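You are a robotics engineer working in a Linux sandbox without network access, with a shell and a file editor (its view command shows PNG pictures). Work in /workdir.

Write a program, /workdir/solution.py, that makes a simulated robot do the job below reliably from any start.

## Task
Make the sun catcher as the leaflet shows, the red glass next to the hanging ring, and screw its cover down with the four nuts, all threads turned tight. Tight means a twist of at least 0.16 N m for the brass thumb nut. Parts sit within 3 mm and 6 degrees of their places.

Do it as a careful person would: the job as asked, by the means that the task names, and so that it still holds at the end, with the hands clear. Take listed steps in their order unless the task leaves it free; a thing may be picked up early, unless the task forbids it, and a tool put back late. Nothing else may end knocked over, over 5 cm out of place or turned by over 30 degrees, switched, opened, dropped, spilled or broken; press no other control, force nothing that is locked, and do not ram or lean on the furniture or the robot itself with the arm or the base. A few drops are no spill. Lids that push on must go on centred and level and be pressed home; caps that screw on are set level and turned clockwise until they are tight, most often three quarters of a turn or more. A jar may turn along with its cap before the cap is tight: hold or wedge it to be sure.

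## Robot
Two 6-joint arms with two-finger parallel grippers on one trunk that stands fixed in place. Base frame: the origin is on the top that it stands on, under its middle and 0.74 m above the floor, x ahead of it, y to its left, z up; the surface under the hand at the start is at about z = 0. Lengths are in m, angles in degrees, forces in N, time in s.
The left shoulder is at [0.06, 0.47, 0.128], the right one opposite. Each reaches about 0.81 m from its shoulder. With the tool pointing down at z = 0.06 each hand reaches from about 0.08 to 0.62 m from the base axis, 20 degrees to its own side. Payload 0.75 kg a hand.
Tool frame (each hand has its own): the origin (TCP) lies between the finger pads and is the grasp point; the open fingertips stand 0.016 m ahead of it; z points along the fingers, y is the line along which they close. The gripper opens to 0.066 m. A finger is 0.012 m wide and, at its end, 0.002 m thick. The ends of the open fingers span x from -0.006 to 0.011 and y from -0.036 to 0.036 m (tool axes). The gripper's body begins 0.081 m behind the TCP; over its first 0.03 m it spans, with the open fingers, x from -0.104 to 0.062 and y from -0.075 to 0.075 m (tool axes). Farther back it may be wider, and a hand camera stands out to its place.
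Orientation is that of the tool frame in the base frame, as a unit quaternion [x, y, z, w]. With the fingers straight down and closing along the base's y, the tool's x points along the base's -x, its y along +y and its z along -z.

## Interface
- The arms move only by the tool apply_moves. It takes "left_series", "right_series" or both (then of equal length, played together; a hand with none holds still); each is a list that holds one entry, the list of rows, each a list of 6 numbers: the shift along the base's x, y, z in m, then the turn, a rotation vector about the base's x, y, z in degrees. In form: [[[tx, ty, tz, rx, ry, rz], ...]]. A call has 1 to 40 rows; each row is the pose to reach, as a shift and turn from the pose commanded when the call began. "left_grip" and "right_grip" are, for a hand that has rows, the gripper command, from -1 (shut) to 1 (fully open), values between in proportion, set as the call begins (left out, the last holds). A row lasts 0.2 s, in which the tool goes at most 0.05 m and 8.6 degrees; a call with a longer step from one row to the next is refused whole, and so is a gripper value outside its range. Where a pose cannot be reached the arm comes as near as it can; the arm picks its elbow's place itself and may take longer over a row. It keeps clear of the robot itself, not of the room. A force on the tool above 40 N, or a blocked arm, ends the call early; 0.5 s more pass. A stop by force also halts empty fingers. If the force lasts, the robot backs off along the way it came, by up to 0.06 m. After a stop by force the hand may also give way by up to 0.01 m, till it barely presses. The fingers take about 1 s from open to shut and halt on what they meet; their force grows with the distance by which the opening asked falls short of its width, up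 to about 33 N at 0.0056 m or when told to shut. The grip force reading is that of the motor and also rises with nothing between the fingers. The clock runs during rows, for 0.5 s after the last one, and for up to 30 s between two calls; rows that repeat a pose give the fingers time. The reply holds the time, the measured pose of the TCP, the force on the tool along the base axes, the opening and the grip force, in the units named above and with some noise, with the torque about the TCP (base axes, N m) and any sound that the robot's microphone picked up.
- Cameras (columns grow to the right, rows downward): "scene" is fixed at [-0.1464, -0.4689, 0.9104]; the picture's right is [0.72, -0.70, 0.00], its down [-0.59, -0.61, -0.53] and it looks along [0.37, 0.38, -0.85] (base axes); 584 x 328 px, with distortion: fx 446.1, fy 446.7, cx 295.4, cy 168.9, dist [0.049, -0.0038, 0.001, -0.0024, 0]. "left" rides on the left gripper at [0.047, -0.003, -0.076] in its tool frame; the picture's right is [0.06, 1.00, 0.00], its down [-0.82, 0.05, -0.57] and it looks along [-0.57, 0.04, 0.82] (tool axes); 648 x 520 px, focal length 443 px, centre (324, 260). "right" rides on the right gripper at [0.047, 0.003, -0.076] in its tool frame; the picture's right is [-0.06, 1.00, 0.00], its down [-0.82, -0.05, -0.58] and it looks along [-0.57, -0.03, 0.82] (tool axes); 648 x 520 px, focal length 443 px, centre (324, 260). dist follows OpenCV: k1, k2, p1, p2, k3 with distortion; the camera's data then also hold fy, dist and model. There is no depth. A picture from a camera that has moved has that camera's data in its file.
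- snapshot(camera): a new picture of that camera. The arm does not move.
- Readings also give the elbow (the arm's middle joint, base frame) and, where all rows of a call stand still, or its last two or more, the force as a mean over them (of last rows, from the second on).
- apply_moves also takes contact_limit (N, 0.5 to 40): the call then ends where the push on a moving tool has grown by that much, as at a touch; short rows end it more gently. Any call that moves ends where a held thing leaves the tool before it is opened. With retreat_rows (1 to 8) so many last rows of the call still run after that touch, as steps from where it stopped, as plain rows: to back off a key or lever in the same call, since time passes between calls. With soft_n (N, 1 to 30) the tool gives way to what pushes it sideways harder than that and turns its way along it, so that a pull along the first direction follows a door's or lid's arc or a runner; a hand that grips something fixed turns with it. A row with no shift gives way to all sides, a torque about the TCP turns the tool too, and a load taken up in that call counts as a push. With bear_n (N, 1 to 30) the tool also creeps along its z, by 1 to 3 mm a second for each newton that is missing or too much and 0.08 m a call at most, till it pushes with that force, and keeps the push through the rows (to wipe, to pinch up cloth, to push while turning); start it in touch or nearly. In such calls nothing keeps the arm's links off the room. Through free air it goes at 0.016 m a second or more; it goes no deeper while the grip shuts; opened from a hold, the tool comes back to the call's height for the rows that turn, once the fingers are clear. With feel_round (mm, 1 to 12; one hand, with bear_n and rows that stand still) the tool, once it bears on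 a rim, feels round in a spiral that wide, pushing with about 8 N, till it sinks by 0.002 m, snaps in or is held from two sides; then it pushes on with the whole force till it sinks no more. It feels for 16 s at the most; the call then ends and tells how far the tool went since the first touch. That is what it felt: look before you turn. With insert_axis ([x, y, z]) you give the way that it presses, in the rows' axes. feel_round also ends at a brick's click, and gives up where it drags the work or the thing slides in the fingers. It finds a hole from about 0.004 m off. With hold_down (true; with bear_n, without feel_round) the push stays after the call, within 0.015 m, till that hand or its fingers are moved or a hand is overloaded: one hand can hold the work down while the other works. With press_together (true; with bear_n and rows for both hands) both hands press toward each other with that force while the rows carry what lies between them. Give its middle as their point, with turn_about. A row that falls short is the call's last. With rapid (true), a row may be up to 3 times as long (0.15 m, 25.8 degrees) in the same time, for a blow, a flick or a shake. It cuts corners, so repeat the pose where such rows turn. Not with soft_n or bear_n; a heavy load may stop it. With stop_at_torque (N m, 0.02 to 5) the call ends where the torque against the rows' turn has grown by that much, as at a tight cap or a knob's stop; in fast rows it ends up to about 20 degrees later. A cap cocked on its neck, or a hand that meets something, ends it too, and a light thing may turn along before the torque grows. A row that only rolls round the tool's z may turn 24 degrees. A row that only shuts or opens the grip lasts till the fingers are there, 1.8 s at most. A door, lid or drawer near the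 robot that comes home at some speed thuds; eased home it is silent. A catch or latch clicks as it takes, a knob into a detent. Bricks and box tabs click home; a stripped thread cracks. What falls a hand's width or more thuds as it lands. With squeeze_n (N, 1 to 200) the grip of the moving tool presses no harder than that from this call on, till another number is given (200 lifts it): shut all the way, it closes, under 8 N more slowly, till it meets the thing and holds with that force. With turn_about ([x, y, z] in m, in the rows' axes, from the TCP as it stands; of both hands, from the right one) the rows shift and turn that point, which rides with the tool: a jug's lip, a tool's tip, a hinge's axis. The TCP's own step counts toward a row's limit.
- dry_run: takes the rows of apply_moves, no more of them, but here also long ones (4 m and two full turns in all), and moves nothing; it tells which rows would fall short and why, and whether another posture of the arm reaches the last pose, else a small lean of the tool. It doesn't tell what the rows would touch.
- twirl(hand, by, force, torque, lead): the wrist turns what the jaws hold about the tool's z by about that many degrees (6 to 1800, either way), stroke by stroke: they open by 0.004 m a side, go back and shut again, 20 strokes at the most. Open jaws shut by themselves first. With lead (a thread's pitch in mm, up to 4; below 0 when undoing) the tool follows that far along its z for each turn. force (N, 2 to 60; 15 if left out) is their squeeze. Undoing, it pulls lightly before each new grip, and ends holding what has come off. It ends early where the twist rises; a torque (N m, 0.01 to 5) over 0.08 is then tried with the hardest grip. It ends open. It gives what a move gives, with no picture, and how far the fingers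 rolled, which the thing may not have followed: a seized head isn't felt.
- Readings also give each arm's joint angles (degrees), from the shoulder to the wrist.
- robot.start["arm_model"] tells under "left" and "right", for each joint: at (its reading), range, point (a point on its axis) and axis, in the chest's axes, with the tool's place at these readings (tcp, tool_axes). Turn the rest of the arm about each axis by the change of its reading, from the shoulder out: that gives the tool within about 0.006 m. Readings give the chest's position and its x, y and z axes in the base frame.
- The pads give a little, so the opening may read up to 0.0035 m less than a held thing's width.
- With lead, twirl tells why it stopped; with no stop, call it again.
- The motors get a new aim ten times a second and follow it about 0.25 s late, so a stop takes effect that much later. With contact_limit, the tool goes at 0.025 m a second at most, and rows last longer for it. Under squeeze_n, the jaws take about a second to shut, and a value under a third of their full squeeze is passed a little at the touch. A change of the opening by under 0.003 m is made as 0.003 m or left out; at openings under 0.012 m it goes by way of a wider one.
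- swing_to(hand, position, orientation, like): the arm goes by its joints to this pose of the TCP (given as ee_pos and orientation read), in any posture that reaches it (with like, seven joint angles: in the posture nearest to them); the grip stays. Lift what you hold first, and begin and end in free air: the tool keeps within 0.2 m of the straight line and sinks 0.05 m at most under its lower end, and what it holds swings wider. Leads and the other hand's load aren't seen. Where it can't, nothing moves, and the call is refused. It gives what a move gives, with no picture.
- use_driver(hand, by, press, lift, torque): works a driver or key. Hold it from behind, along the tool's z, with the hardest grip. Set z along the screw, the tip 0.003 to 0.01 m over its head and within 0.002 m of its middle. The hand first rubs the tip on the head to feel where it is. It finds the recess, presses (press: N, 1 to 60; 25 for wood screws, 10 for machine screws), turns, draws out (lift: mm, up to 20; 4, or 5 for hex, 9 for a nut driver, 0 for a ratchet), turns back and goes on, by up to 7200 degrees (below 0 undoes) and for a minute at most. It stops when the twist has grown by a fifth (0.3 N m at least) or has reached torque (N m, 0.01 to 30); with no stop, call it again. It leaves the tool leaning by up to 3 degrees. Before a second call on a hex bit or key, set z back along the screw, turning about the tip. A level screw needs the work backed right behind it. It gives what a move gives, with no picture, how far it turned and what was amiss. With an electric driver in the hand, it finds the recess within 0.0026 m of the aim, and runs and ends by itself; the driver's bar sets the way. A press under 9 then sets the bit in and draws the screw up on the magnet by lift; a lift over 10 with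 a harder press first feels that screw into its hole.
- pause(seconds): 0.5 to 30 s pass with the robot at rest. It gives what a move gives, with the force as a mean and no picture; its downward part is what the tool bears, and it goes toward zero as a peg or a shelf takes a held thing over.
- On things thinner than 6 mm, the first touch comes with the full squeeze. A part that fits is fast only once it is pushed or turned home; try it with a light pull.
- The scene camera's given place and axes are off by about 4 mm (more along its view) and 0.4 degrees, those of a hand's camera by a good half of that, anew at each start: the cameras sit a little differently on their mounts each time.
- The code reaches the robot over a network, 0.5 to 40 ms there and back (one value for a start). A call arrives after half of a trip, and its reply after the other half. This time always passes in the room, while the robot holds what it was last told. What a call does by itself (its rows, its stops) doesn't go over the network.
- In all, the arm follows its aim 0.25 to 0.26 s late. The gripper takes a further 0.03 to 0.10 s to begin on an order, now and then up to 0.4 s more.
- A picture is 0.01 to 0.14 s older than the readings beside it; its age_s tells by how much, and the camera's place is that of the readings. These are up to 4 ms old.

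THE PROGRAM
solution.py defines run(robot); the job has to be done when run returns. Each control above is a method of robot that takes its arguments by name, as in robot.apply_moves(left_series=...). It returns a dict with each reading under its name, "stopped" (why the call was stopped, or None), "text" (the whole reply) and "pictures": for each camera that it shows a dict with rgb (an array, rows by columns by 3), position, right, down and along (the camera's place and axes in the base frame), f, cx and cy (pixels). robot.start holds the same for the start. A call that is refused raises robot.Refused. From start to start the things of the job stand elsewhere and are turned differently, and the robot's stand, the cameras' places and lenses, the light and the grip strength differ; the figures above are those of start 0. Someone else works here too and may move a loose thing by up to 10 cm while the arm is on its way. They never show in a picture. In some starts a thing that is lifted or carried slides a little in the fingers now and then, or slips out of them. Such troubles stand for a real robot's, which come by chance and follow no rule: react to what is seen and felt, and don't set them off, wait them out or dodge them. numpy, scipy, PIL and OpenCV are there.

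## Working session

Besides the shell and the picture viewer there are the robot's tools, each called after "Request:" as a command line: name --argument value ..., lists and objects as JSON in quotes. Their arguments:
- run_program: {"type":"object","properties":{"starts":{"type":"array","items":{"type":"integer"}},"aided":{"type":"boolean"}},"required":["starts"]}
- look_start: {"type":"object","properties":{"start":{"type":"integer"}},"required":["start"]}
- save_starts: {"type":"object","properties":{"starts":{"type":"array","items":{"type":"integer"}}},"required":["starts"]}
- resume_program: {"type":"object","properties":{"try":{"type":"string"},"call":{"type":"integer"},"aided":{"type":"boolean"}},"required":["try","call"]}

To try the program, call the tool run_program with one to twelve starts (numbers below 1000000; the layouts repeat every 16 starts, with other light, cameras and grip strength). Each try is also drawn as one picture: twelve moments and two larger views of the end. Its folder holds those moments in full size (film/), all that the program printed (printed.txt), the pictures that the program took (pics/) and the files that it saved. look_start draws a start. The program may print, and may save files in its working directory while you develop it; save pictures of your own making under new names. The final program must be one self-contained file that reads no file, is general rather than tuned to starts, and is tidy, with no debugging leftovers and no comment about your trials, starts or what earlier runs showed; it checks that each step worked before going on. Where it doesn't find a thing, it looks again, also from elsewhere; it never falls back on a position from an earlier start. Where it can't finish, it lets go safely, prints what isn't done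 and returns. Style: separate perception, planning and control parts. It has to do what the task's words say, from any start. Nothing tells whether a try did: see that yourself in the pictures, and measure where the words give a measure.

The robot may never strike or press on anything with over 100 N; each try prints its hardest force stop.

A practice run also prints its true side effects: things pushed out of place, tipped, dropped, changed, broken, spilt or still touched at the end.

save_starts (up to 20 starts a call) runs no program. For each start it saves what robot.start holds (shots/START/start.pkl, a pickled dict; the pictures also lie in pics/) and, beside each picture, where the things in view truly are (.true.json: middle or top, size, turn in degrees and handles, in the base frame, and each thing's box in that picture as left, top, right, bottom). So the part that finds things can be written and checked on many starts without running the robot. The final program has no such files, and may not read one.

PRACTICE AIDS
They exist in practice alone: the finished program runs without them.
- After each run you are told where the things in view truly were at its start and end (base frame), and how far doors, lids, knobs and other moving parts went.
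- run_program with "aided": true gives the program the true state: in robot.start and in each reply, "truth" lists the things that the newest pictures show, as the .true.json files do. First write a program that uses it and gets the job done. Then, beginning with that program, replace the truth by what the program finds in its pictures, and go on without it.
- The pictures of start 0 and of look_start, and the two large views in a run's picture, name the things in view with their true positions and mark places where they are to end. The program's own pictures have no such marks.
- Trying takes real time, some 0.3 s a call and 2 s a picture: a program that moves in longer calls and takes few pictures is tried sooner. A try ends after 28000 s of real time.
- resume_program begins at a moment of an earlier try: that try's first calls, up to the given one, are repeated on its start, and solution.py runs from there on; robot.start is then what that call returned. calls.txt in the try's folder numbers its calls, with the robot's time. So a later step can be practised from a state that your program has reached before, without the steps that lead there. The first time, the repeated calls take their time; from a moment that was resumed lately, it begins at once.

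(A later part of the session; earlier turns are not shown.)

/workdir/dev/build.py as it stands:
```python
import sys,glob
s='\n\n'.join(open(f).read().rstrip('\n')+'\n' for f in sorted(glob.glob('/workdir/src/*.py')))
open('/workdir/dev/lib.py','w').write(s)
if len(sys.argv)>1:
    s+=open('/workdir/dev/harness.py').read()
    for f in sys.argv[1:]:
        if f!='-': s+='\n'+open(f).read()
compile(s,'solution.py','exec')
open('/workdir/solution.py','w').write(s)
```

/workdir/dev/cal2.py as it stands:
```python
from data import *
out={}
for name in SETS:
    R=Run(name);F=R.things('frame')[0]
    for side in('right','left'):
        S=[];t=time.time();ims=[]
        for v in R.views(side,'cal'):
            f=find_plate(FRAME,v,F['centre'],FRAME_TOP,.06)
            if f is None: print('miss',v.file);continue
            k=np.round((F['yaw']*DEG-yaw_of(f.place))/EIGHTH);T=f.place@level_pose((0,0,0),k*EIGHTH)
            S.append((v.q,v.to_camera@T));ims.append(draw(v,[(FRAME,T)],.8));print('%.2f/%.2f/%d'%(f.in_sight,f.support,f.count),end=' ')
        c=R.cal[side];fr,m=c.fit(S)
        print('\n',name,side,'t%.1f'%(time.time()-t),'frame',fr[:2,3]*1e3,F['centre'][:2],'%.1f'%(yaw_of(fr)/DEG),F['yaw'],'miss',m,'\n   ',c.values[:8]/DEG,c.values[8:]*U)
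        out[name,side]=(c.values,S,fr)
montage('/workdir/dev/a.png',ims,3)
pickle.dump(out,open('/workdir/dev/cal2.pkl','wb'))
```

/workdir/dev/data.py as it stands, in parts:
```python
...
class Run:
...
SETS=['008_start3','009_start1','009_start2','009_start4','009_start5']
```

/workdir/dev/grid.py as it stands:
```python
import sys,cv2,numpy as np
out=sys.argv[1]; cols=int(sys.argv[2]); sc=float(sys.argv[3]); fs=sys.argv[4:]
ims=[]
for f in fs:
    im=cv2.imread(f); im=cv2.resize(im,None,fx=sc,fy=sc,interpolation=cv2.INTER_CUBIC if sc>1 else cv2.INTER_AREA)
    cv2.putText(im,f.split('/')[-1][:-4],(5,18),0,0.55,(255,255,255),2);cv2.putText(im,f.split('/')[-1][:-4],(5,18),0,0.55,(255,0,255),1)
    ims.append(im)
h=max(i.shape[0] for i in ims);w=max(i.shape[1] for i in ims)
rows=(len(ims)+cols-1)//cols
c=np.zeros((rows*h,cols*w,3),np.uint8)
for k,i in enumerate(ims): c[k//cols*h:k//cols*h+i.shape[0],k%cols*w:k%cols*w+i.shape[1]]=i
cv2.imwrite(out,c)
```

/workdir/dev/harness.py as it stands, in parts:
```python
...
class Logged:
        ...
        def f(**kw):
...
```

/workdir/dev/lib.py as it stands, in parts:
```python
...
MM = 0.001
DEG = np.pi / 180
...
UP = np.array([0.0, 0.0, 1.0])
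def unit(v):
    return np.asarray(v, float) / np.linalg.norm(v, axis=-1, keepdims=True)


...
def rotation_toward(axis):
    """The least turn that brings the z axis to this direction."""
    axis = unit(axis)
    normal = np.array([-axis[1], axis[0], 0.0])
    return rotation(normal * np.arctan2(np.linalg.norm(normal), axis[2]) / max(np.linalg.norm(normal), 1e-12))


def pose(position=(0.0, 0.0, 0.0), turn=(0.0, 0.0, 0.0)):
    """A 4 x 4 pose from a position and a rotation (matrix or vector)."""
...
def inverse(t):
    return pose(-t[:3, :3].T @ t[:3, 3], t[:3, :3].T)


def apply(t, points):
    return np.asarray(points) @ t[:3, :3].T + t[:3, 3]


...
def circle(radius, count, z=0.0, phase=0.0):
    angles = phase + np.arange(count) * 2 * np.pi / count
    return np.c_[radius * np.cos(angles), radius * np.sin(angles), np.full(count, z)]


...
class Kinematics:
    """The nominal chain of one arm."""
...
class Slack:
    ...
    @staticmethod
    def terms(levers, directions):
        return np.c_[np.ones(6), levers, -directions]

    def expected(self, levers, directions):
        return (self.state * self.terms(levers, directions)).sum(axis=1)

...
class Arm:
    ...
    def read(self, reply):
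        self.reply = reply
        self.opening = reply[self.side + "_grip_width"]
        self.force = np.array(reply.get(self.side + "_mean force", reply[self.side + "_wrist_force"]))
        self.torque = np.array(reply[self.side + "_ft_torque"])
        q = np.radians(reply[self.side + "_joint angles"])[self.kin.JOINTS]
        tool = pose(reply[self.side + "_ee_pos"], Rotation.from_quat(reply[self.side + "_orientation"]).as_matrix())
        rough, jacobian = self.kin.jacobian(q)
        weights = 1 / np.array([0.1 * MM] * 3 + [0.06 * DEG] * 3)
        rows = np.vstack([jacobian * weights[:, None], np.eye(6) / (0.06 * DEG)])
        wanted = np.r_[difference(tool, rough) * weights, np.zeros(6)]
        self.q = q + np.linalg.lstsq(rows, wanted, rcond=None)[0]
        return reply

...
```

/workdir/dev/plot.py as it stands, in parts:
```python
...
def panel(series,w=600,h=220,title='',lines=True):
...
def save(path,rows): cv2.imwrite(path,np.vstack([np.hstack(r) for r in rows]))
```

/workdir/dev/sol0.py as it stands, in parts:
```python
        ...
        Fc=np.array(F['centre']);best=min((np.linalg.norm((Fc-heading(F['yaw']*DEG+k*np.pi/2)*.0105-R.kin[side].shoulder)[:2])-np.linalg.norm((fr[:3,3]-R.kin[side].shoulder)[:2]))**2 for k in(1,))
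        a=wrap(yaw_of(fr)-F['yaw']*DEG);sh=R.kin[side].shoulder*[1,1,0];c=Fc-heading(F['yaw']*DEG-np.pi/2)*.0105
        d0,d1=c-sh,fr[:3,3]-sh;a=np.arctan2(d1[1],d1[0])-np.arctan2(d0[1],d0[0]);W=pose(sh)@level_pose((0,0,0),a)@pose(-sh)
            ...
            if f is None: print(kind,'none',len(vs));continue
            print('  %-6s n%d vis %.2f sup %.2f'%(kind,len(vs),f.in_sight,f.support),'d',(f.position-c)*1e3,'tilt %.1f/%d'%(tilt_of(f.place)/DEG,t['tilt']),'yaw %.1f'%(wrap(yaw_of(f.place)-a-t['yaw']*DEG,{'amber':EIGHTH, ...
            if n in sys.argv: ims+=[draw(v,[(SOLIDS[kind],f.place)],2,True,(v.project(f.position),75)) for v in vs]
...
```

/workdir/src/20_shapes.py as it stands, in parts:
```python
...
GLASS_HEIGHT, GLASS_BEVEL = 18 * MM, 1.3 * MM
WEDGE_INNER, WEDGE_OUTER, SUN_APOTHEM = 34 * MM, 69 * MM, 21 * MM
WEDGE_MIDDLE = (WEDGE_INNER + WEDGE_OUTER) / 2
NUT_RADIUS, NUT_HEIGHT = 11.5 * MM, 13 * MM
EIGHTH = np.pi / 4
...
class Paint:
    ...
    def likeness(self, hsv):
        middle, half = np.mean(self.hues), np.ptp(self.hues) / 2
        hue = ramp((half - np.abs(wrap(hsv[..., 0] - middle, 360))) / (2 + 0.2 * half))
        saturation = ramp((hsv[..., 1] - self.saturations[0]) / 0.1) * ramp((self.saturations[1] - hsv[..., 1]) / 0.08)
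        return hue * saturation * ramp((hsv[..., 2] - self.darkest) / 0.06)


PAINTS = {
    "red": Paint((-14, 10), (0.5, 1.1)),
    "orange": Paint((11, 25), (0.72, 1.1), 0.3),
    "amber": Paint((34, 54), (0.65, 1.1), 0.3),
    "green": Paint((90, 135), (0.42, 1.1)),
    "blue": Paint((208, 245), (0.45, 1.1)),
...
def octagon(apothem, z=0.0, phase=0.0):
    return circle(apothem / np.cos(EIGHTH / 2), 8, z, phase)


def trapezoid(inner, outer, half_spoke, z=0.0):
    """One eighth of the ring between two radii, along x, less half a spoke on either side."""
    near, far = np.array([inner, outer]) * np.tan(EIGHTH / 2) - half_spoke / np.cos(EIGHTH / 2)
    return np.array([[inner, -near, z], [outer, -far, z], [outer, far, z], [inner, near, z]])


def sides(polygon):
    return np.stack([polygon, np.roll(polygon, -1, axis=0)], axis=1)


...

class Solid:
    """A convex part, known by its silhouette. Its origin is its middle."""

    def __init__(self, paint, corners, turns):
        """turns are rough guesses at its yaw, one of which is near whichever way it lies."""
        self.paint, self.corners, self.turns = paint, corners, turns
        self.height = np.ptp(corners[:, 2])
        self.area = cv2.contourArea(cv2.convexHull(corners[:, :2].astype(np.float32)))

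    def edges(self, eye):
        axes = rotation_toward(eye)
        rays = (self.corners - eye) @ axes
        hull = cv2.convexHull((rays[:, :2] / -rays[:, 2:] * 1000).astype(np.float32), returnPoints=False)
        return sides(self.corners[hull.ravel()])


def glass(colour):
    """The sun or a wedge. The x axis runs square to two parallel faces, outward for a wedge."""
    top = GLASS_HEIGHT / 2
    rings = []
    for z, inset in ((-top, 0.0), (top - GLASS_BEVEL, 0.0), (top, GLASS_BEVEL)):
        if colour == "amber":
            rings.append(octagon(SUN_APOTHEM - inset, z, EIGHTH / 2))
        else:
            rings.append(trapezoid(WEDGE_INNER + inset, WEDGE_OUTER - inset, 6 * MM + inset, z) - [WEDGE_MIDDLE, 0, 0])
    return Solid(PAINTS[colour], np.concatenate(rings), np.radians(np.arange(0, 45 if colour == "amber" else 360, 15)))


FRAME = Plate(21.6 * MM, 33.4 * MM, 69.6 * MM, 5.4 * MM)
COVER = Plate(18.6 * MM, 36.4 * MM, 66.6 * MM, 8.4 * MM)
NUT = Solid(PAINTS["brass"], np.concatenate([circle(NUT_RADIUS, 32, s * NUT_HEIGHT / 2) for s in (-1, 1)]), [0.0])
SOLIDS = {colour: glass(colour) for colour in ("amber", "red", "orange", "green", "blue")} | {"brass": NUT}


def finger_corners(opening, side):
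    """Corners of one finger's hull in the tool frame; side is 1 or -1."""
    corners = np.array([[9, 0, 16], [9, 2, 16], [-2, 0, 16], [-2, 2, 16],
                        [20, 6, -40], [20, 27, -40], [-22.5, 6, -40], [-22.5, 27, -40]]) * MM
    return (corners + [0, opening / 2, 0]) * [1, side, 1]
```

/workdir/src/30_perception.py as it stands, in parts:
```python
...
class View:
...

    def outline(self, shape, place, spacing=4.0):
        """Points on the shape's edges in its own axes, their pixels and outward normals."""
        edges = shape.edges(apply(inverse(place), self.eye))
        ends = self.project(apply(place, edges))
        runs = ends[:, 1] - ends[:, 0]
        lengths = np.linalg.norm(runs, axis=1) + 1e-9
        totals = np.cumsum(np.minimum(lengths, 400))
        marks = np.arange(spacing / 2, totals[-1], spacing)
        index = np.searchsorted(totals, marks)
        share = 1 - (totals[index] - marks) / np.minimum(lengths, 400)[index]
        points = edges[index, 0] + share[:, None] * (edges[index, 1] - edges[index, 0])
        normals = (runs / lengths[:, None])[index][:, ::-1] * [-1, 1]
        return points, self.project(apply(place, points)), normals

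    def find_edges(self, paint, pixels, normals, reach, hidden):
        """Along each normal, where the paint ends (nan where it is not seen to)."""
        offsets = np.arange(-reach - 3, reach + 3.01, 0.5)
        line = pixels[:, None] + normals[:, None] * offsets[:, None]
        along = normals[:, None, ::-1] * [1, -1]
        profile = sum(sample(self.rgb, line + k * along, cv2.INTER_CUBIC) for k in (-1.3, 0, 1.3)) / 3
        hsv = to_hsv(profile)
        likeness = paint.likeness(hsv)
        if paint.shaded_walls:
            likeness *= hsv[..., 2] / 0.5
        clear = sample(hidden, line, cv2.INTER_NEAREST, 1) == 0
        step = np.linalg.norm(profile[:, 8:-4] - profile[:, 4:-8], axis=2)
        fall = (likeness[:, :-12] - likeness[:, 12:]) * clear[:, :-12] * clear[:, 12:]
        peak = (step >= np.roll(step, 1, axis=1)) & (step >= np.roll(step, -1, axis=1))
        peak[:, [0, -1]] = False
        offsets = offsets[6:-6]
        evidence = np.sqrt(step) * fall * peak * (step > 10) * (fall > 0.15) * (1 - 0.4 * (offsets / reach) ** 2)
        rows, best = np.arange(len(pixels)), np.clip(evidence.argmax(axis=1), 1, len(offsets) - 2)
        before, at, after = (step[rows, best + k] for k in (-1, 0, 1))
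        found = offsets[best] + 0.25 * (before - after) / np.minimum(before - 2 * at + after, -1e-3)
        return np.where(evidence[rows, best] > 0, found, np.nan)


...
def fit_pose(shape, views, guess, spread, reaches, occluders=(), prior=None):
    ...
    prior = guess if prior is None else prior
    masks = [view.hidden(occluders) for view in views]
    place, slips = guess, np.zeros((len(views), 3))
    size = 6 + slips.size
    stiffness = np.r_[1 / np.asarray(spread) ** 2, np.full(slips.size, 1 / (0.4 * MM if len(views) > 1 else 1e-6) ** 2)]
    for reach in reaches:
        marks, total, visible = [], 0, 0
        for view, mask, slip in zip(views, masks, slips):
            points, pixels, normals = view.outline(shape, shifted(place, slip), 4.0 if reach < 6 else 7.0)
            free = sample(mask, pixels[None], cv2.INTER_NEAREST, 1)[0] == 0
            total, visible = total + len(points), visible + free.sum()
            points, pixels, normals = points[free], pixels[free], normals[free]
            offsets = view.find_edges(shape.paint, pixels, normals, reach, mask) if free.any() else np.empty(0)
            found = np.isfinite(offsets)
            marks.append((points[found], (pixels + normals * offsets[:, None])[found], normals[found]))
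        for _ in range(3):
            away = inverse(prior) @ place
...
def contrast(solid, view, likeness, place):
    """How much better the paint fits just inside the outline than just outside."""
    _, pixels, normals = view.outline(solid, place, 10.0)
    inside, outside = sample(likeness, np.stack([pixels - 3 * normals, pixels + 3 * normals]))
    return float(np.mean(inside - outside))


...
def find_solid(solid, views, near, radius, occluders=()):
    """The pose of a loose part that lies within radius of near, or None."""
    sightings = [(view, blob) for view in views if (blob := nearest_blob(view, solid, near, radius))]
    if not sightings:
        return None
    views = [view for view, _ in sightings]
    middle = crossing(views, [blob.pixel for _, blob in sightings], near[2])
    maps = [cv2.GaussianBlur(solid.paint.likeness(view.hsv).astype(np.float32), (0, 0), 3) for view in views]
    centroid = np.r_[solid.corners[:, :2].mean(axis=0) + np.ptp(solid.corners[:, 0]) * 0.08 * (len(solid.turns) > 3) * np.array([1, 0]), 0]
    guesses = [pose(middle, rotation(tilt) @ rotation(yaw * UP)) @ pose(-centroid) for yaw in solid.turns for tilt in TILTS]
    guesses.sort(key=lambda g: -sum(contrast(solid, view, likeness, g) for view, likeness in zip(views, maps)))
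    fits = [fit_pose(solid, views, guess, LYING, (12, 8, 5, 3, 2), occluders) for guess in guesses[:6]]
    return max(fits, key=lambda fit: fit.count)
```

View /workdir/dev/a.png

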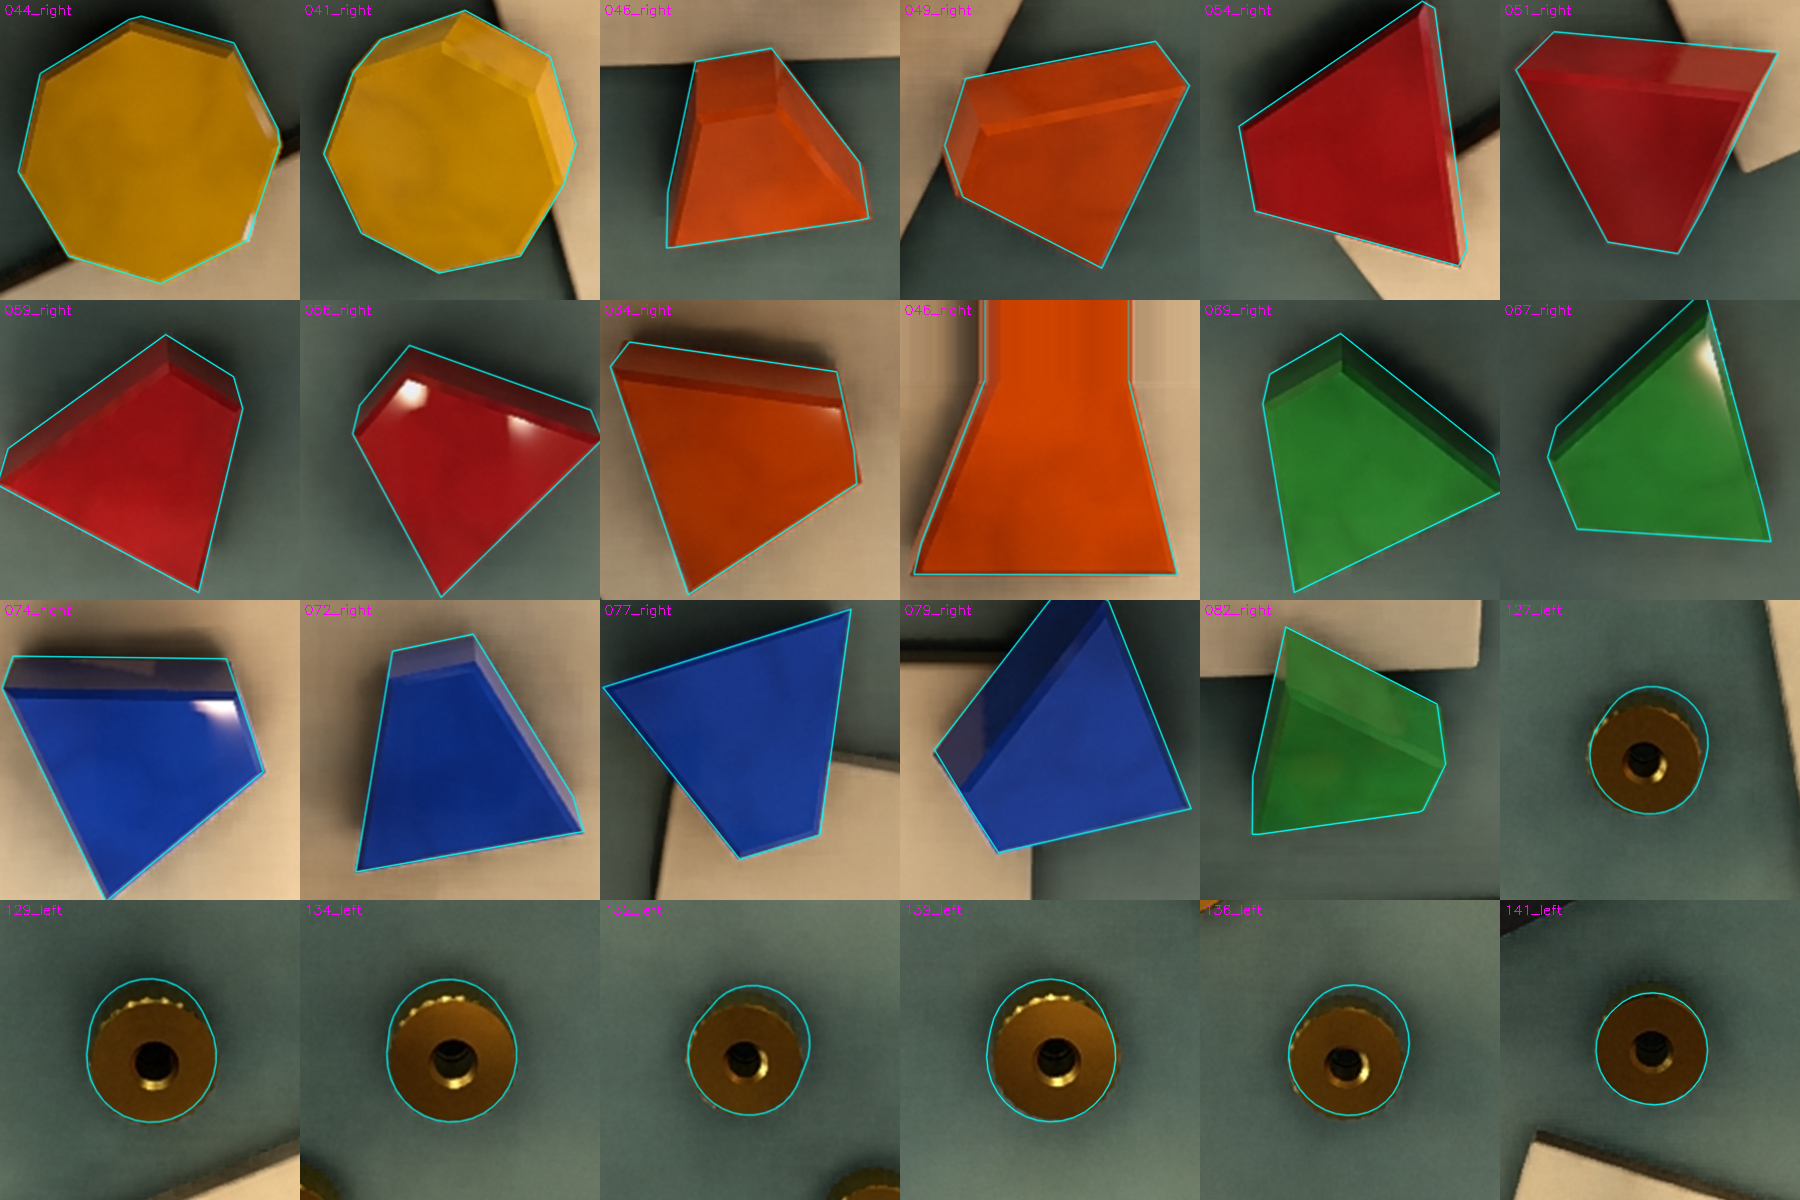

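```bash
cd /workdir; python - <<'E'
s=open('src/20_shapes.py').read()
a=s.index('class Solid:');b=s.index('FRAME = Plate')
s=s[:a]+'''class Solid:
    """A convex part with its origin in its middle.

    face is the upper border of its walls and hole that of a bore in its top. turns are
    guesses at its yaw, one of which is near whichever way it lies.
    """

    def __init__(self, paint, corners, face, turns, hole=np.empty((0, 3))):
        self.paint, self.corners, self.turns = paint, corners, turns
        self.face, self.hole = sides(face), sides(hole[::-1])
        self.height = np.ptp(corners[:, 2])
        moments = cv2.moments(cv2.convexHull((corners[:, :2] / MM).astype(np.float32)))
        self.area = moments["m00"] * MM ** 2
        self.centroid = np.array([moments["m10"], moments["m01"], 0.0]) / moments["m00"] * MM

    def silhouette(self, eye):
        rays = (self.corners - eye) @ rotation_toward(eye)
        hull = cv2.convexHull((rays[:, :2] / -rays[:, 2:] * 1000).astype(np.float32), returnPoints=False)
        return sides(self.corners[hull.ravel()])

    def edges(self, eye):
        if eye[2] < self.height:
            return self.silhouette(eye)
        outward = unit(np.cross(self.face[:, 1] - self.face[:, 0], UP))
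        wall_in_sight = (outward * unit(eye - self.face[:, 0])).sum(axis=1) > 0.08
        return np.concatenate([self.silhouette(eye), self.face[wall_in_sight], self.hole])


def glass(colour):
    """The sun or a wedge. The x axis runs square to two parallel faces, outward for a wedge."""
    top = GLASS_HEIGHT / 2
    rings = []
    for z, inset in ((-top, 0.0), (top - GLASS_BEVEL, 0.0), (top, GLASS_BEVEL)):
        if colour == "amber":
            rings.append(octagon(SUN_APOTHEM - inset, z, EIGHTH / 2))
        else:
            rings.append(trapezoid(WEDGE_INNER + inset, WEDGE_OUTER - inset, 6 * MM + inset, z) - [WEDGE_MIDDLE, 0, 0])
    turns = np.radians(np.arange(0, 45 if colour == "amber" else 360, 15))
    return Solid(PAINTS[colour], np.concatenate(rings), rings[1], turns)


def nut():
    bottom, top = (circle(NUT_RADIUS, 32, z) for z in (-NUT_HEIGHT / 2, NUT_HEIGHT / 2))
    return Solid(PAINTS["brass"], np.r_[bottom, top], top, [0.0], circle(NUT_BORE, 16, NUT_HEIGHT / 2))


'''+s[b:]
a=s.index('NUT = Solid');b=s.index('SOLIDS =')
s=s[:a]+'NUT = nut()\n'+s[b:]
s=s.replace("NUT_RADIUS, NUT_HEIGHT = 11.5 * MM, 13 * MM","NUT_RADIUS, NUT_HEIGHT, NUT_BORE = 11.2 * MM, 13 * MM, 4.5 * MM")
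open('src/20_shapes.py','w').write(s)
s=open('src/30_perception.py').read()
s=s.replace('''        fall = (likeness[:, :-12] - likeness[:, 12:]) * clear[:, :-12] * clear[:, 12:]
        peak = (step >= np.roll(step, 1, axis=1)) & (step >= np.roll(step, -1, axis=1))
''','''        fall = likeness[:, :-12] - likeness[:, 12:]
        peak = (step >= np.roll(step, 1, axis=1)) & (step >= np.roll(step, -1, axis=1))
        peak &= clear[:, :-12] & clear[:, 12:] & (step > 9) & (fall > -0.3)
''')
s=s.replace("evidence = np.sqrt(step) * fall * peak * (step > 10) * (fall > 0.15) * (1 - 0.4 * (offsets / reach) ** 2)","evidence = np.sqrt(step) * (0.3 + np.maximum(fall, 0)) * peak / (1 + 1.5 * (offsets / reach) ** 2)")
s=s.replace('''    def outline(self, shape, place, spacing=4.0):
        """Points on the shape's edges in its own axes, their pixels and outward normals."""
        edges = shape.edges(apply(inverse(place), self.eye))
''','''    def outline(self, edges_from, place, spacing=4.0):
        """Points on a shape's edges in its own axes, their pixels and outward normals."""
        edges = edges_from(apply(inverse(place), self.eye))
''')
s=s.replace("view.outline(shape, shifted","view.outline(shape.edges, shifted").replace("view.outline(solid, place, 10.0)","view.outline(solid.silhouette, place, 10.0)")
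a=s.index("    centroid = np.r_[solid");b=s.index("    guesses = [pose(middle")
s=s[:a]+s[b:].replace("pose(-centroid)","pose(-solid.centroid)")
open('src/30_perception.py','w').write(s)
s=open('dev/sol0.py').read()
s=s.replace("F['yaw']*DEG-np.pi/2)*.0105","F['yaw']*DEG+np.pi/2)*.0105")
s=s.replace("""'sd',np.sqrt(np.diag(f.covariance))*U,""","")
open('dev/sol0.py','w').write(s)
E
python dev/build.py && cd dev && python cal2.py | grep -v '^  *\[' | cut -c1-150 | tail -8; python sol0.py 009_start5
```

```text
0.54/0.99/732 0.59/0.98/753 0.46/0.98/692 0.93/0.99/493 0.95/0.99/568 0.75/0.98/785 
 009_start4 right t1.3 frame [328.41  12.46] [0.341, 0.007] -94.1 -95.0 miss [0.49 0.58 0.6  1.05 1.08 1.04] 
0.81/0.99/687 0.60/0.97/743 0.51/0.99/698 0.46/0.98/666 0.95/0.99/498 0.93/0.99/555 0.72/0.99/752 
 009_start4 left t1.3 frame [333.62  11.41] [0.341, 0.007] -94.2 -95.0 miss [1.47 0.52 1.14 1.39 1.12 1.12 1.11] 
0.79/0.99/707 0.46/0.99/702 0.58/0.98/767 0.39/0.96/626 0.92/0.98/494 0.88/0.99/549 0.70/0.99/773 
 009_start5 right t1.5 frame [278.01   7.48] [0.279, 0.011] -95.6 -95.0 miss [1.29 0.63 0.57 2.37 1.73 1.3  1.68] 
0.83/0.99/697 0.61/0.97/760 0.55/0.99/735 0.48/0.99/705 0.95/0.98/499 0.94/0.99/561 0.74/0.98/770 
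 009_start5 left t1.3 frame [270.81  12.55] [0.279, 0.011] -94.9 -95.0 miss [1.79 1.67 0.97 0.78 2.59 2.79 0.63] 
008_start3 right radial err -2.4 turn -0.70
  amber  n2 vis 1.00 sup 0.97 d [-1.18 -2.96 -1.15] tilt 13.7/14 yaw 1.2 0.1s
  orange n2 vis 1.00 sup 0.90 d [-0.25 -3.03 -1.02] tilt 14.8/16 yaw -0.4 0.2s
  red    n2 vis 1.00 sup 0.96 d [-0.61 -3.06 -1.34] tilt 20.3/20 yaw -1.7 0.2s
  red    n2 vis 1.00 sup 0.99 d [-1.07 -1.95 -0.97] tilt 0.9/0 yaw 0.4 0.2s
  orange n2 vis 1.00 sup 0.98 d [-0.83 -2.13 -1.4 ] tilt 0.6/0 yaw -0.1 0.2s
  green  n2 vis 1.00 sup 0.96 d [-1.42 -2.04 -1.1 ] tilt 1.0/0 yaw -0.3 0.2s
  blue   n2 vis 1.00 sup 0.99 d [-0.78 -2.33 -1.63] tilt 0.8/0 yaw -0.3 0.2s
  blue   n2 vis 1.00 sup 1.00 d [-2.18 -2.05 -1.45] tilt 19.8/21 yaw -1.8 0.2s
  green  n2 vis 1.00 sup 0.88 d [ 0.75 -3.03 -2.8 ] tilt 18.9/20 yaw -1.0 0.2s
008_start3 left radial err -2.1 turn 1.75
  brass  n2 vis 1.00 sup 0.82 d [ 1.43  1.91 -1.65] tilt 5.2/0 yaw 0.0 0.1s
  brass  n2 vis 1.00 sup 0.85 d [ 0.4   3.08 -3.81] tilt 3.0/0 yaw 0.0 0.1s
  brass  n2 vis 1.00 sup 0.82 d [ 1.03  2.87 -4.31] tilt 2.8/0 yaw -0.0 0.1s
  brass  n1 vis 1.00 sup 0.88 d [ 0.06  1.56 -1.46] tilt 3.6/0 yaw -0.0 0.1s
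009_start1 right radial err 2.9 turn 1.34
  amber  n2 vis 1.00 sup 0.94 d [ 1.52  2.64 -1.  ] tilt 0.4/0 yaw -0.1 0.1s
  orange n2 vis 1.00 sup 0.97 d [1.7  2.99 0.08] tilt 0.6/0 yaw -0.3 0.2s
  red    n2 vis 1.00 sup 0.95 d [ 1.99  1.82 -1.19] tilt 1.3/0 yaw 0.0 0.1s
  red    n2 vis 1.00 sup 0.95 d [ 1.61  3.14 -1.12] tilt 0.4/0 yaw -0.2 0.2s
  orange n2 vis 1.00 sup 0.92 d [ 2.28  2.48 -0.38] tilt 1.5/0 yaw -0.3 0.2s
  green  n2 vis 1.00 sup 0.94 d [0.89 4.15 0.2 ] tilt 0.9/0 yaw -0.3 0.2s
  blue   n2 vis 1.00 sup 0.97 d [ 1.95  3.46 -2.36] tilt 1.0/0 yaw -0.3 0.2s
blue none 0
  green  n2 vis 1.00 sup 0.98 d [ 2.44  2.78 -1.19] tilt 0.9/0 yaw -0.3 0.2s
009_start1 left radial err 1.6 turn -0.24
  brass  n2 vis 1.00 sup 0.83 d [ 1.71 -1.06 -4.02] tilt 3.5/0 yaw 0.0 0.1s
  brass  n2 vis 1.00 sup 0.75 d [ 1.82 -1.63 -2.76] tilt 7.3/0 yaw 0.0 0.1s
  brass  n2 vis 1.00 sup 0.83 d [ 1.99 -2.   -4.2 ] tilt 1.0/0 yaw 0.0 0.1s
  brass  n2 vis 1.00 sup 0.88 d [ 1.56 -2.03 -4.42] tilt 1.5/0 yaw -0.0 0.1s
009_start2 right radial err -1.2 turn 0.85
  amber  n2 vis 1.00 sup 0.97 d [-4.13 -1.85  0.29] tilt 22.3/23 yaw 1.6 0.1s
  orange n2 vis 1.00 sup 1.00 d [-2.18 -1.55 -0.25] tilt 1.4/0 yaw -0.3 0.2s
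  red    n2 vis 1.00 sup 0.98 d [-2.53 -3.51 -0.46] tilt 1.1/0 yaw -1.3 0.1s
  red    n2 vis 1.00 sup 0.98 d [-2.8   0.57 -1.47] tilt 0.9/0 yaw -0.1 0.2s
  orange n2 vis 1.00 sup 0.99 d [-2.55 -1.97 -0.57] tilt 0.6/0 yaw -0.2 0.2s
  green  n2 vis 1.00 sup 0.95 d [-2.16 -0.43 -0.51] tilt 19.3/21 yaw -0.9 0.2s
  blue   n2 vis 1.00 sup 0.98 d [-2.65 -1.47 -0.77] tilt 0.5/0 yaw -0.2 0.2s
  blue   n1 vis 1.00 sup 0.99 d [-4.43 -0.8  -0.53] tilt 1.1/0 yaw -0.9 0.1s
  green  n2 vis 1.00 sup 0.96 d [-0.94 -3.18  0.09] tilt 19.0/20 yaw -0.3 0.2s
009_start2 left radial err -2.5 turn 0.76
  brass  n2 vis 1.00 sup 0.83 d [ 0.95  2.11 -2.17] tilt 5.5/0 yaw 0.0 0.1s
  brass  n2 vis 1.00 sup 0.83 d [ 0.34  1.88 -1.47] tilt 5.2/0 yaw -0.0 0.1s
  brass  n2 vis 1.00 sup 0.87 d [ 0.7   0.59 -4.16] tilt 1.6/0 yaw -0.0 0.1s
  brass  n2 vis 1.00 sup 0.83 d [ 0.14  0.42 -1.41] tilt 3.3/0 yaw 0.0 0.1s
009_start4 right radial err 2.9 turn 0.42
  amber  n2 vis 1.00 sup 0.93 d [ 2.88  2.29 -1.68] tilt 0.2/0 yaw -0.3 0.1s
  orange n2 vis 1.00 sup 0.97 d [ 1.47  3.11 -0.05] tilt 0.9/0 yaw 0.6 0.2s
  red    n2 vis 1.00 sup 0.95 d [ 2.55  1.99 -2.27] tilt 0.6/0 yaw 0.3 0.2s
  red    n2 vis 1.00 sup 0.99 d [ 1.45  2.19 -0.1 ] tilt 1.2/0 yaw 0.6 0.2s
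  orange n2 vis 1.00 sup 0.85 d [ 3.35  1.96 -2.21] tilt 19.3/21 yaw 0.7 0.2s
  green  n2 vis 1.00 sup 0.97 d [1.85 1.88 0.38] tilt 15.3/17 yaw 1.3 0.2s
  blue   n2 vis 1.00 sup 0.66 d [3.07 2.55 0.08] tilt 8.9/0 yaw 0.2 0.2s
  blue   n2 vis 1.00 sup 0.97 d [ 2.28  2.3  -1.03] tilt 0.7/0 yaw 0.8 0.2s
  green  n2 vis 1.00 sup 0.89 d [ 2.55  2.4  -1.26] tilt 0.9/0 yaw 0.8 0.2s
009_start4 left radial err -1.4 turn 0.47
  brass  n2 vis 1.00 sup 0.83 d [-0.43  0.95 -2.17] tilt 6.4/0 yaw -0.0 0.1s
  brass  n2 vis 1.00 sup 0.85 d [ 0.3   1.29 -2.4 ] tilt 4.1/0 yaw -0.0 0.1s
  brass  n2 vis 1.00 sup 0.84 d [-0.57  1.82 -2.97] tilt 3.0/0 yaw -0.0 0.1s
  brass  n2 vis 1.00 sup 0.87 d [-0.52  0.68 -3.23] tilt 3.1/0 yaw -0.0 0.1s
009_start5 right radial err -0.2 turn -1.14
  amber  n2 vis 1.00 sup 0.98 d [ 2.33 -1.29 -1.19] tilt 20.7/22 yaw 1.1 0.1s
  orange n2 vis 1.00 sup 0.90 d [ 1.31  0.31 -1.1 ] tilt 21.1/22 yaw 0.1 0.2s
  red    n2 vis 0.80 sup 0.99 d [ 2.79 -0.31 -2.48] tilt 1.3/0 yaw 0.6 0.2s
  red    n2 vis 1.00 sup 0.97 d [ 1.53 -0.76  0.07] tilt 1.4/0 yaw 1.1 0.2s
  orange n2 vis 1.00 sup 0.90 d [ 2.1   0.09 -1.34] tilt 15.0/16 yaw 1.2 0.2s
  green  n2 vis 1.00 sup 0.92 d [ 1.78 -0.63 -0.13] tilt 1.3/0 yaw 0.6 0.2s
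  blue   n2 vis 1.00 sup 0.97 d [ 2.24 -0.09 -1.98] tilt 0.2/0 yaw 0.1 0.2s
  blue   n1 vis 1.00 sup 0.83 d [-1.62 -3.44  8.74] tilt 3.6/0 yaw 0.0 0.1s
  green  n2 vis 1.00 sup 0.89 d [ 2.81 -0.23 -2.47] tilt 14.5/15 yaw -0.3 0.2s
009_start5 left radial err 0.4 turn 0.27
  brass  n2 vis 1.00 sup 0.87 d [ 1.23 -1.27 -2.08] tilt 4.0/0 yaw 0.0 0.1s
  brass  n2 vis 1.00 sup 0.92 d [ 2.02 -0.61 -4.  ] tilt 2.3/0 yaw -0.0 0.1s
  brass  n2 vis 1.00 sup 0.82 d [ 1.57 -0.7  -1.92] tilt 5.4/0 yaw -0.0 0.1s
  brass  n2 vis 1.00 sup 0.81 d [ 1.06 -1.7  -1.82] tilt 5.2/0 yaw -0.0 0.1s
```

View /workdir/dev/a.png

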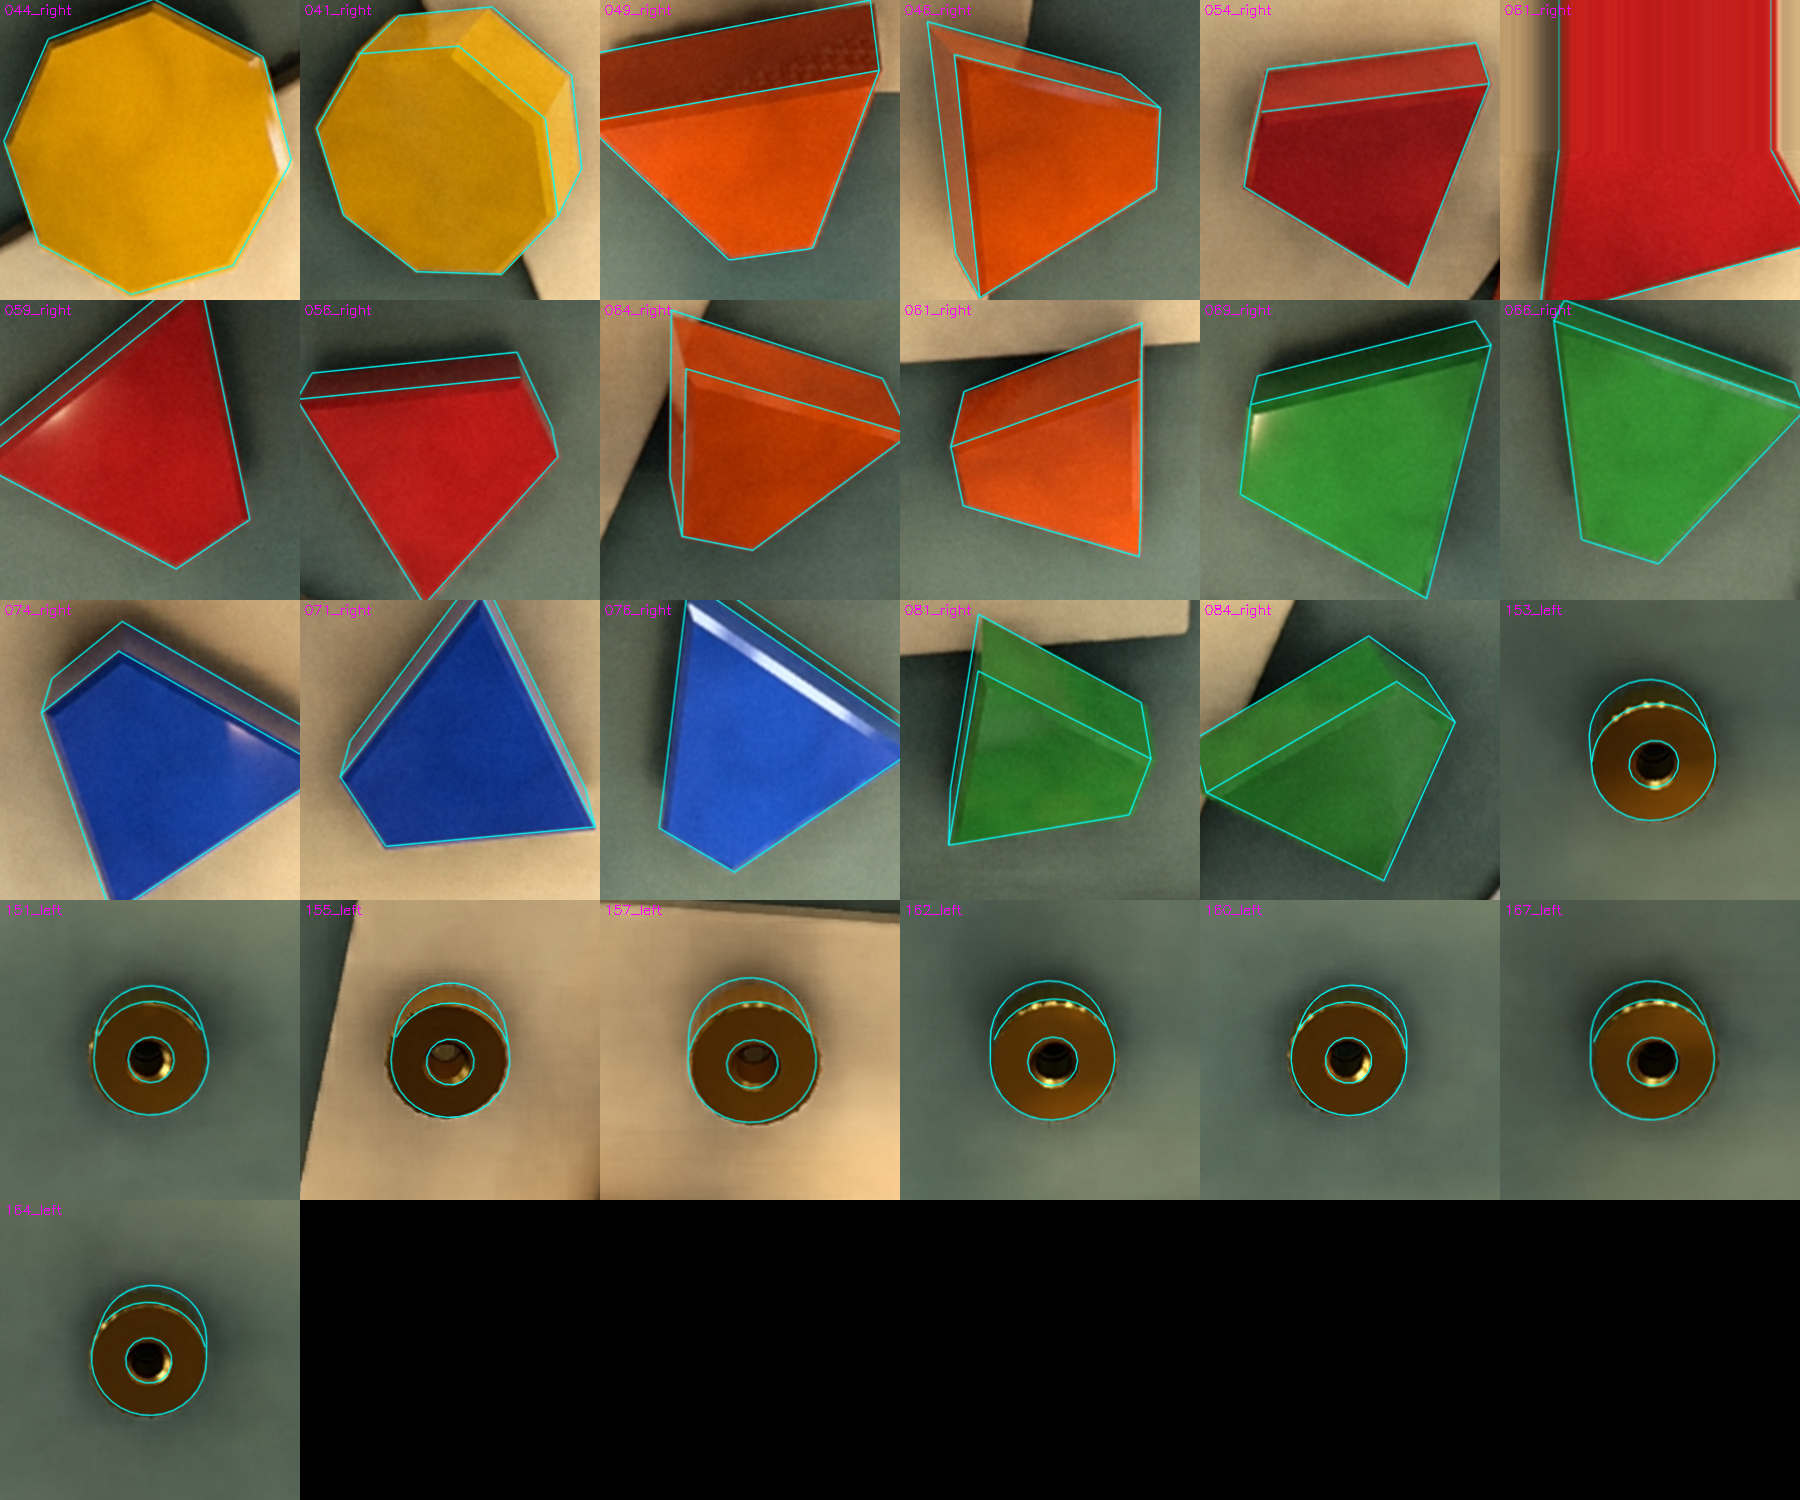

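```bash
cd /workdir/dev; cat > sl0.py <<'E'
from data import *
import plot
rows={'left':[],'right':[]}
for n in SETS:
    R=Run(n);q={s:R.kin[s].home for s in R.kin};last=None
    for e in R.log:
        if e['kind']=='call' and 'left_joint angles' in e['reply']:
            prev=dict(q)
            for s in q: q[s]=np.radians(e['reply'][s+'_joint angles'])[Kinematics.JOINTS]
            last=e
        if e['kind']=='slack':
            s='left' if 'left_series' in last['args'] else 'right'
            rows[s].append(np.r_[e['levers'],e['directions'],e['rest']/DEG,e['expected']/DEG,(q[s]-prev[s])/DEG,SETS.index(n)])
A=np.array(rows['right']+rows['left'])
P=[]
for j in range(6):
    d=A[:,6+j];err=A[:,12+j]-A[:,18+j];tr=A[:,24+j]
    print(j,'err sd',err.std().round(2),'by |travel|',[(lo,int(m.sum()),(err*d)[m].mean().round(2),err[m].std().round(2)) for lo,hi in((0,.3),(.3,1),(1,3),(3,10),(10,400)) if (m:=(np.abs(tr)>=lo)&(np.abs(tr)<hi)).any()])
    P.append(plot.panel([(np.arcsinh(tr[d==s]),err[d==s]) for s in(-1,1)],title=f'j{j} err vs asinh travel',lines=False,w=500,h=260))
B=A[A[:,30]==1]
for j in(1,2,4):
    d=A[:,6+j];P.append(plot.panel([(A[d==s,j] if j<3 else A[d==s,1],A[d==s,12+j]) for s in(-1,1)],title=f'j{j} rest vs lever',lines=False,w=500,h=260))
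plot.save('a.png',[P[:3],P[3:6],P[6:]])
E
python sl0.py
```

```text
0 err sd 0.14 by |travel| [(0, 17, np.float64(0.01), np.float64(0.12)), (0.3, 10, np.float64(0.07), np.float64(0.16)), (1, 69, np.float64(0.04), np.float64(0.12)), (3, 63, np.float64(0.03), np.float64(0.14)), (10, 137, np.float64(-0.02), np.float64(0.16))]
1 err sd 0.32 by |travel| [(0, 9, np.float64(-0.05), np.float64(0.27)), (0.3, 27, np.float64(0.05), np.float64(0.3)), (1, 64, np.float64(0.15), np.float64(0.22)), (3, 51, np.float64(-0.07), np.float64(0.32)), (10, 145, np.float64(0.05), np.float64(0.32))]
2 err sd 0.31 by |travel| [(0, 4, np.float64(0.04), np.float64(0.07)), (0.3, 18, np.float64(0.24), np.float64(0.39)), (1, 75, np.float64(0.08), np.float64(0.19)), (3, 43, np.float64(-0.09), np.float64(0.19)), (10, 156, np.float64(-0.07), np.float64(0.36))]
3 err sd 0.13 by |travel| [(0, 124, np.float64(0.0), np.float64(0.09)), (0.3, 86, np.float64(0.14), np.float64(0.17)), (1, 27, np.float64(0.02), np.float64(0.12)), (3, 39, np.float64(0.02), np.float64(0.11)), (10, 20, np.float64(-0.04), np.float64(0.12))]
4 err sd 0.23 by |travel| [(0, 9, np.float64(-0.0), np.float64(0.09)), (0.3, 31, np.float64(0.06), np.float64(0.22)), (1, 56, np.float64(0.01), np.float64(0.22)), (3, 112, np.float64(0.04), np.float64(0.22)), (10, 88, np.float64(-0.11), np.float64(0.27))]
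5 err sd 0.24 by |travel| [(0, 4, np.float64(-0.04), np.float64(0.07)), (0.3, 15, np.float64(0.34), np.float64(0.4)), (1, 11, np.float64(0.17), np.float64(0.19)), (3, 14, np.float64(-0.13), np.float64(0.23)), (10, 252, np.float64(-0.03), np.float64(0.23))]
```

View /workdir/dev/a.png

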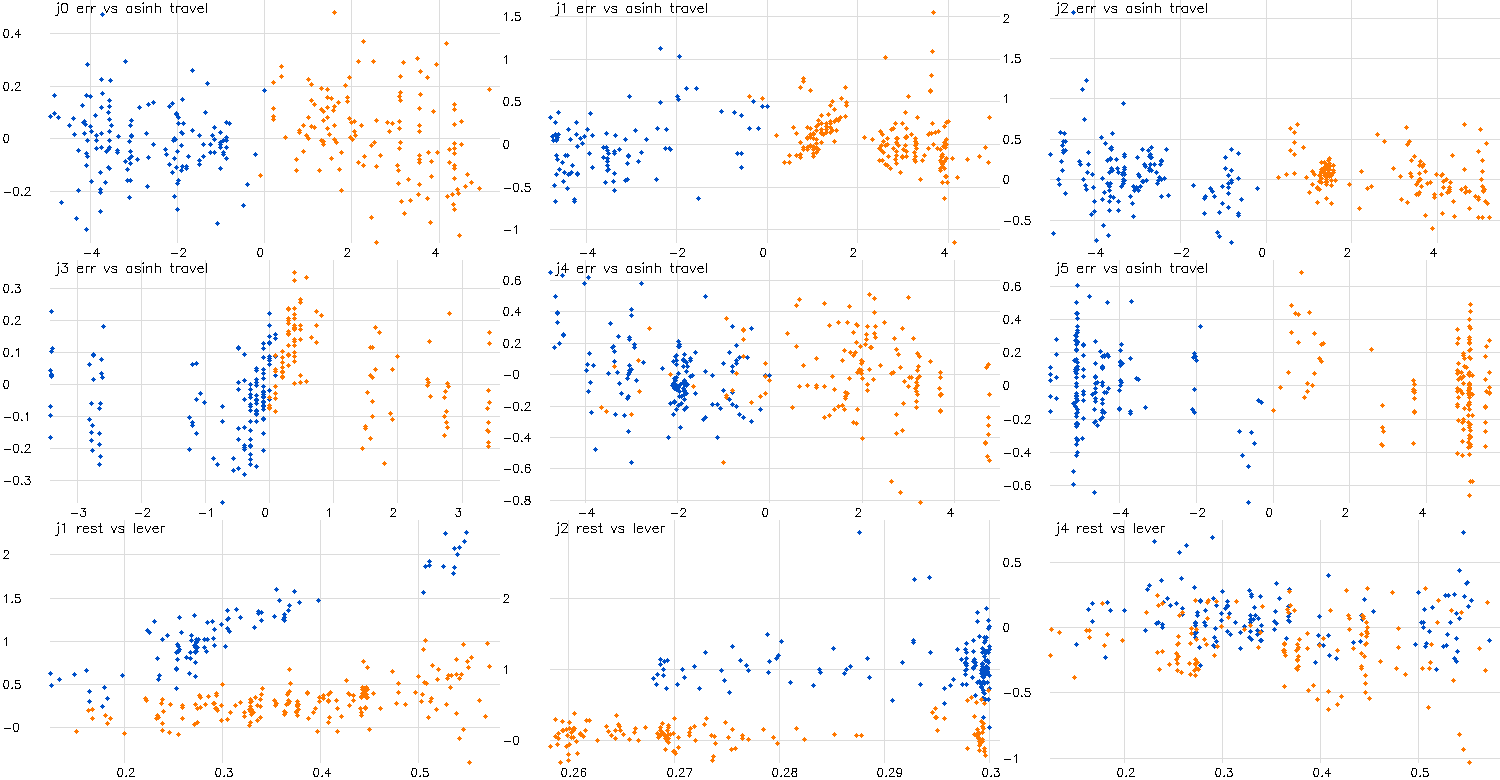

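```bash
cd /workdir; ls runs/009_start1/film | head -20; python - <<'E'
import cv2,glob
fs=sorted(glob.glob('runs/009_start1/film/*'));print(cv2.imread(fs[0]).shape,cv2.imread(fs[-1]).shape)
E
python dev/grid.py dev/a.png 3 1 $(ls runs/009_start1/film/*.* | sed -n '2,10p')
```

```text
00_0s.png
01_17s.png
02_35s.png
03_49s.png
04_68s.png
05_90s.png
06_108s.png
07_128s.png
08_154s.png
09_174s.png
10_206s.png
11_231s.png
(400, 640, 3) (400, 640, 3)
```

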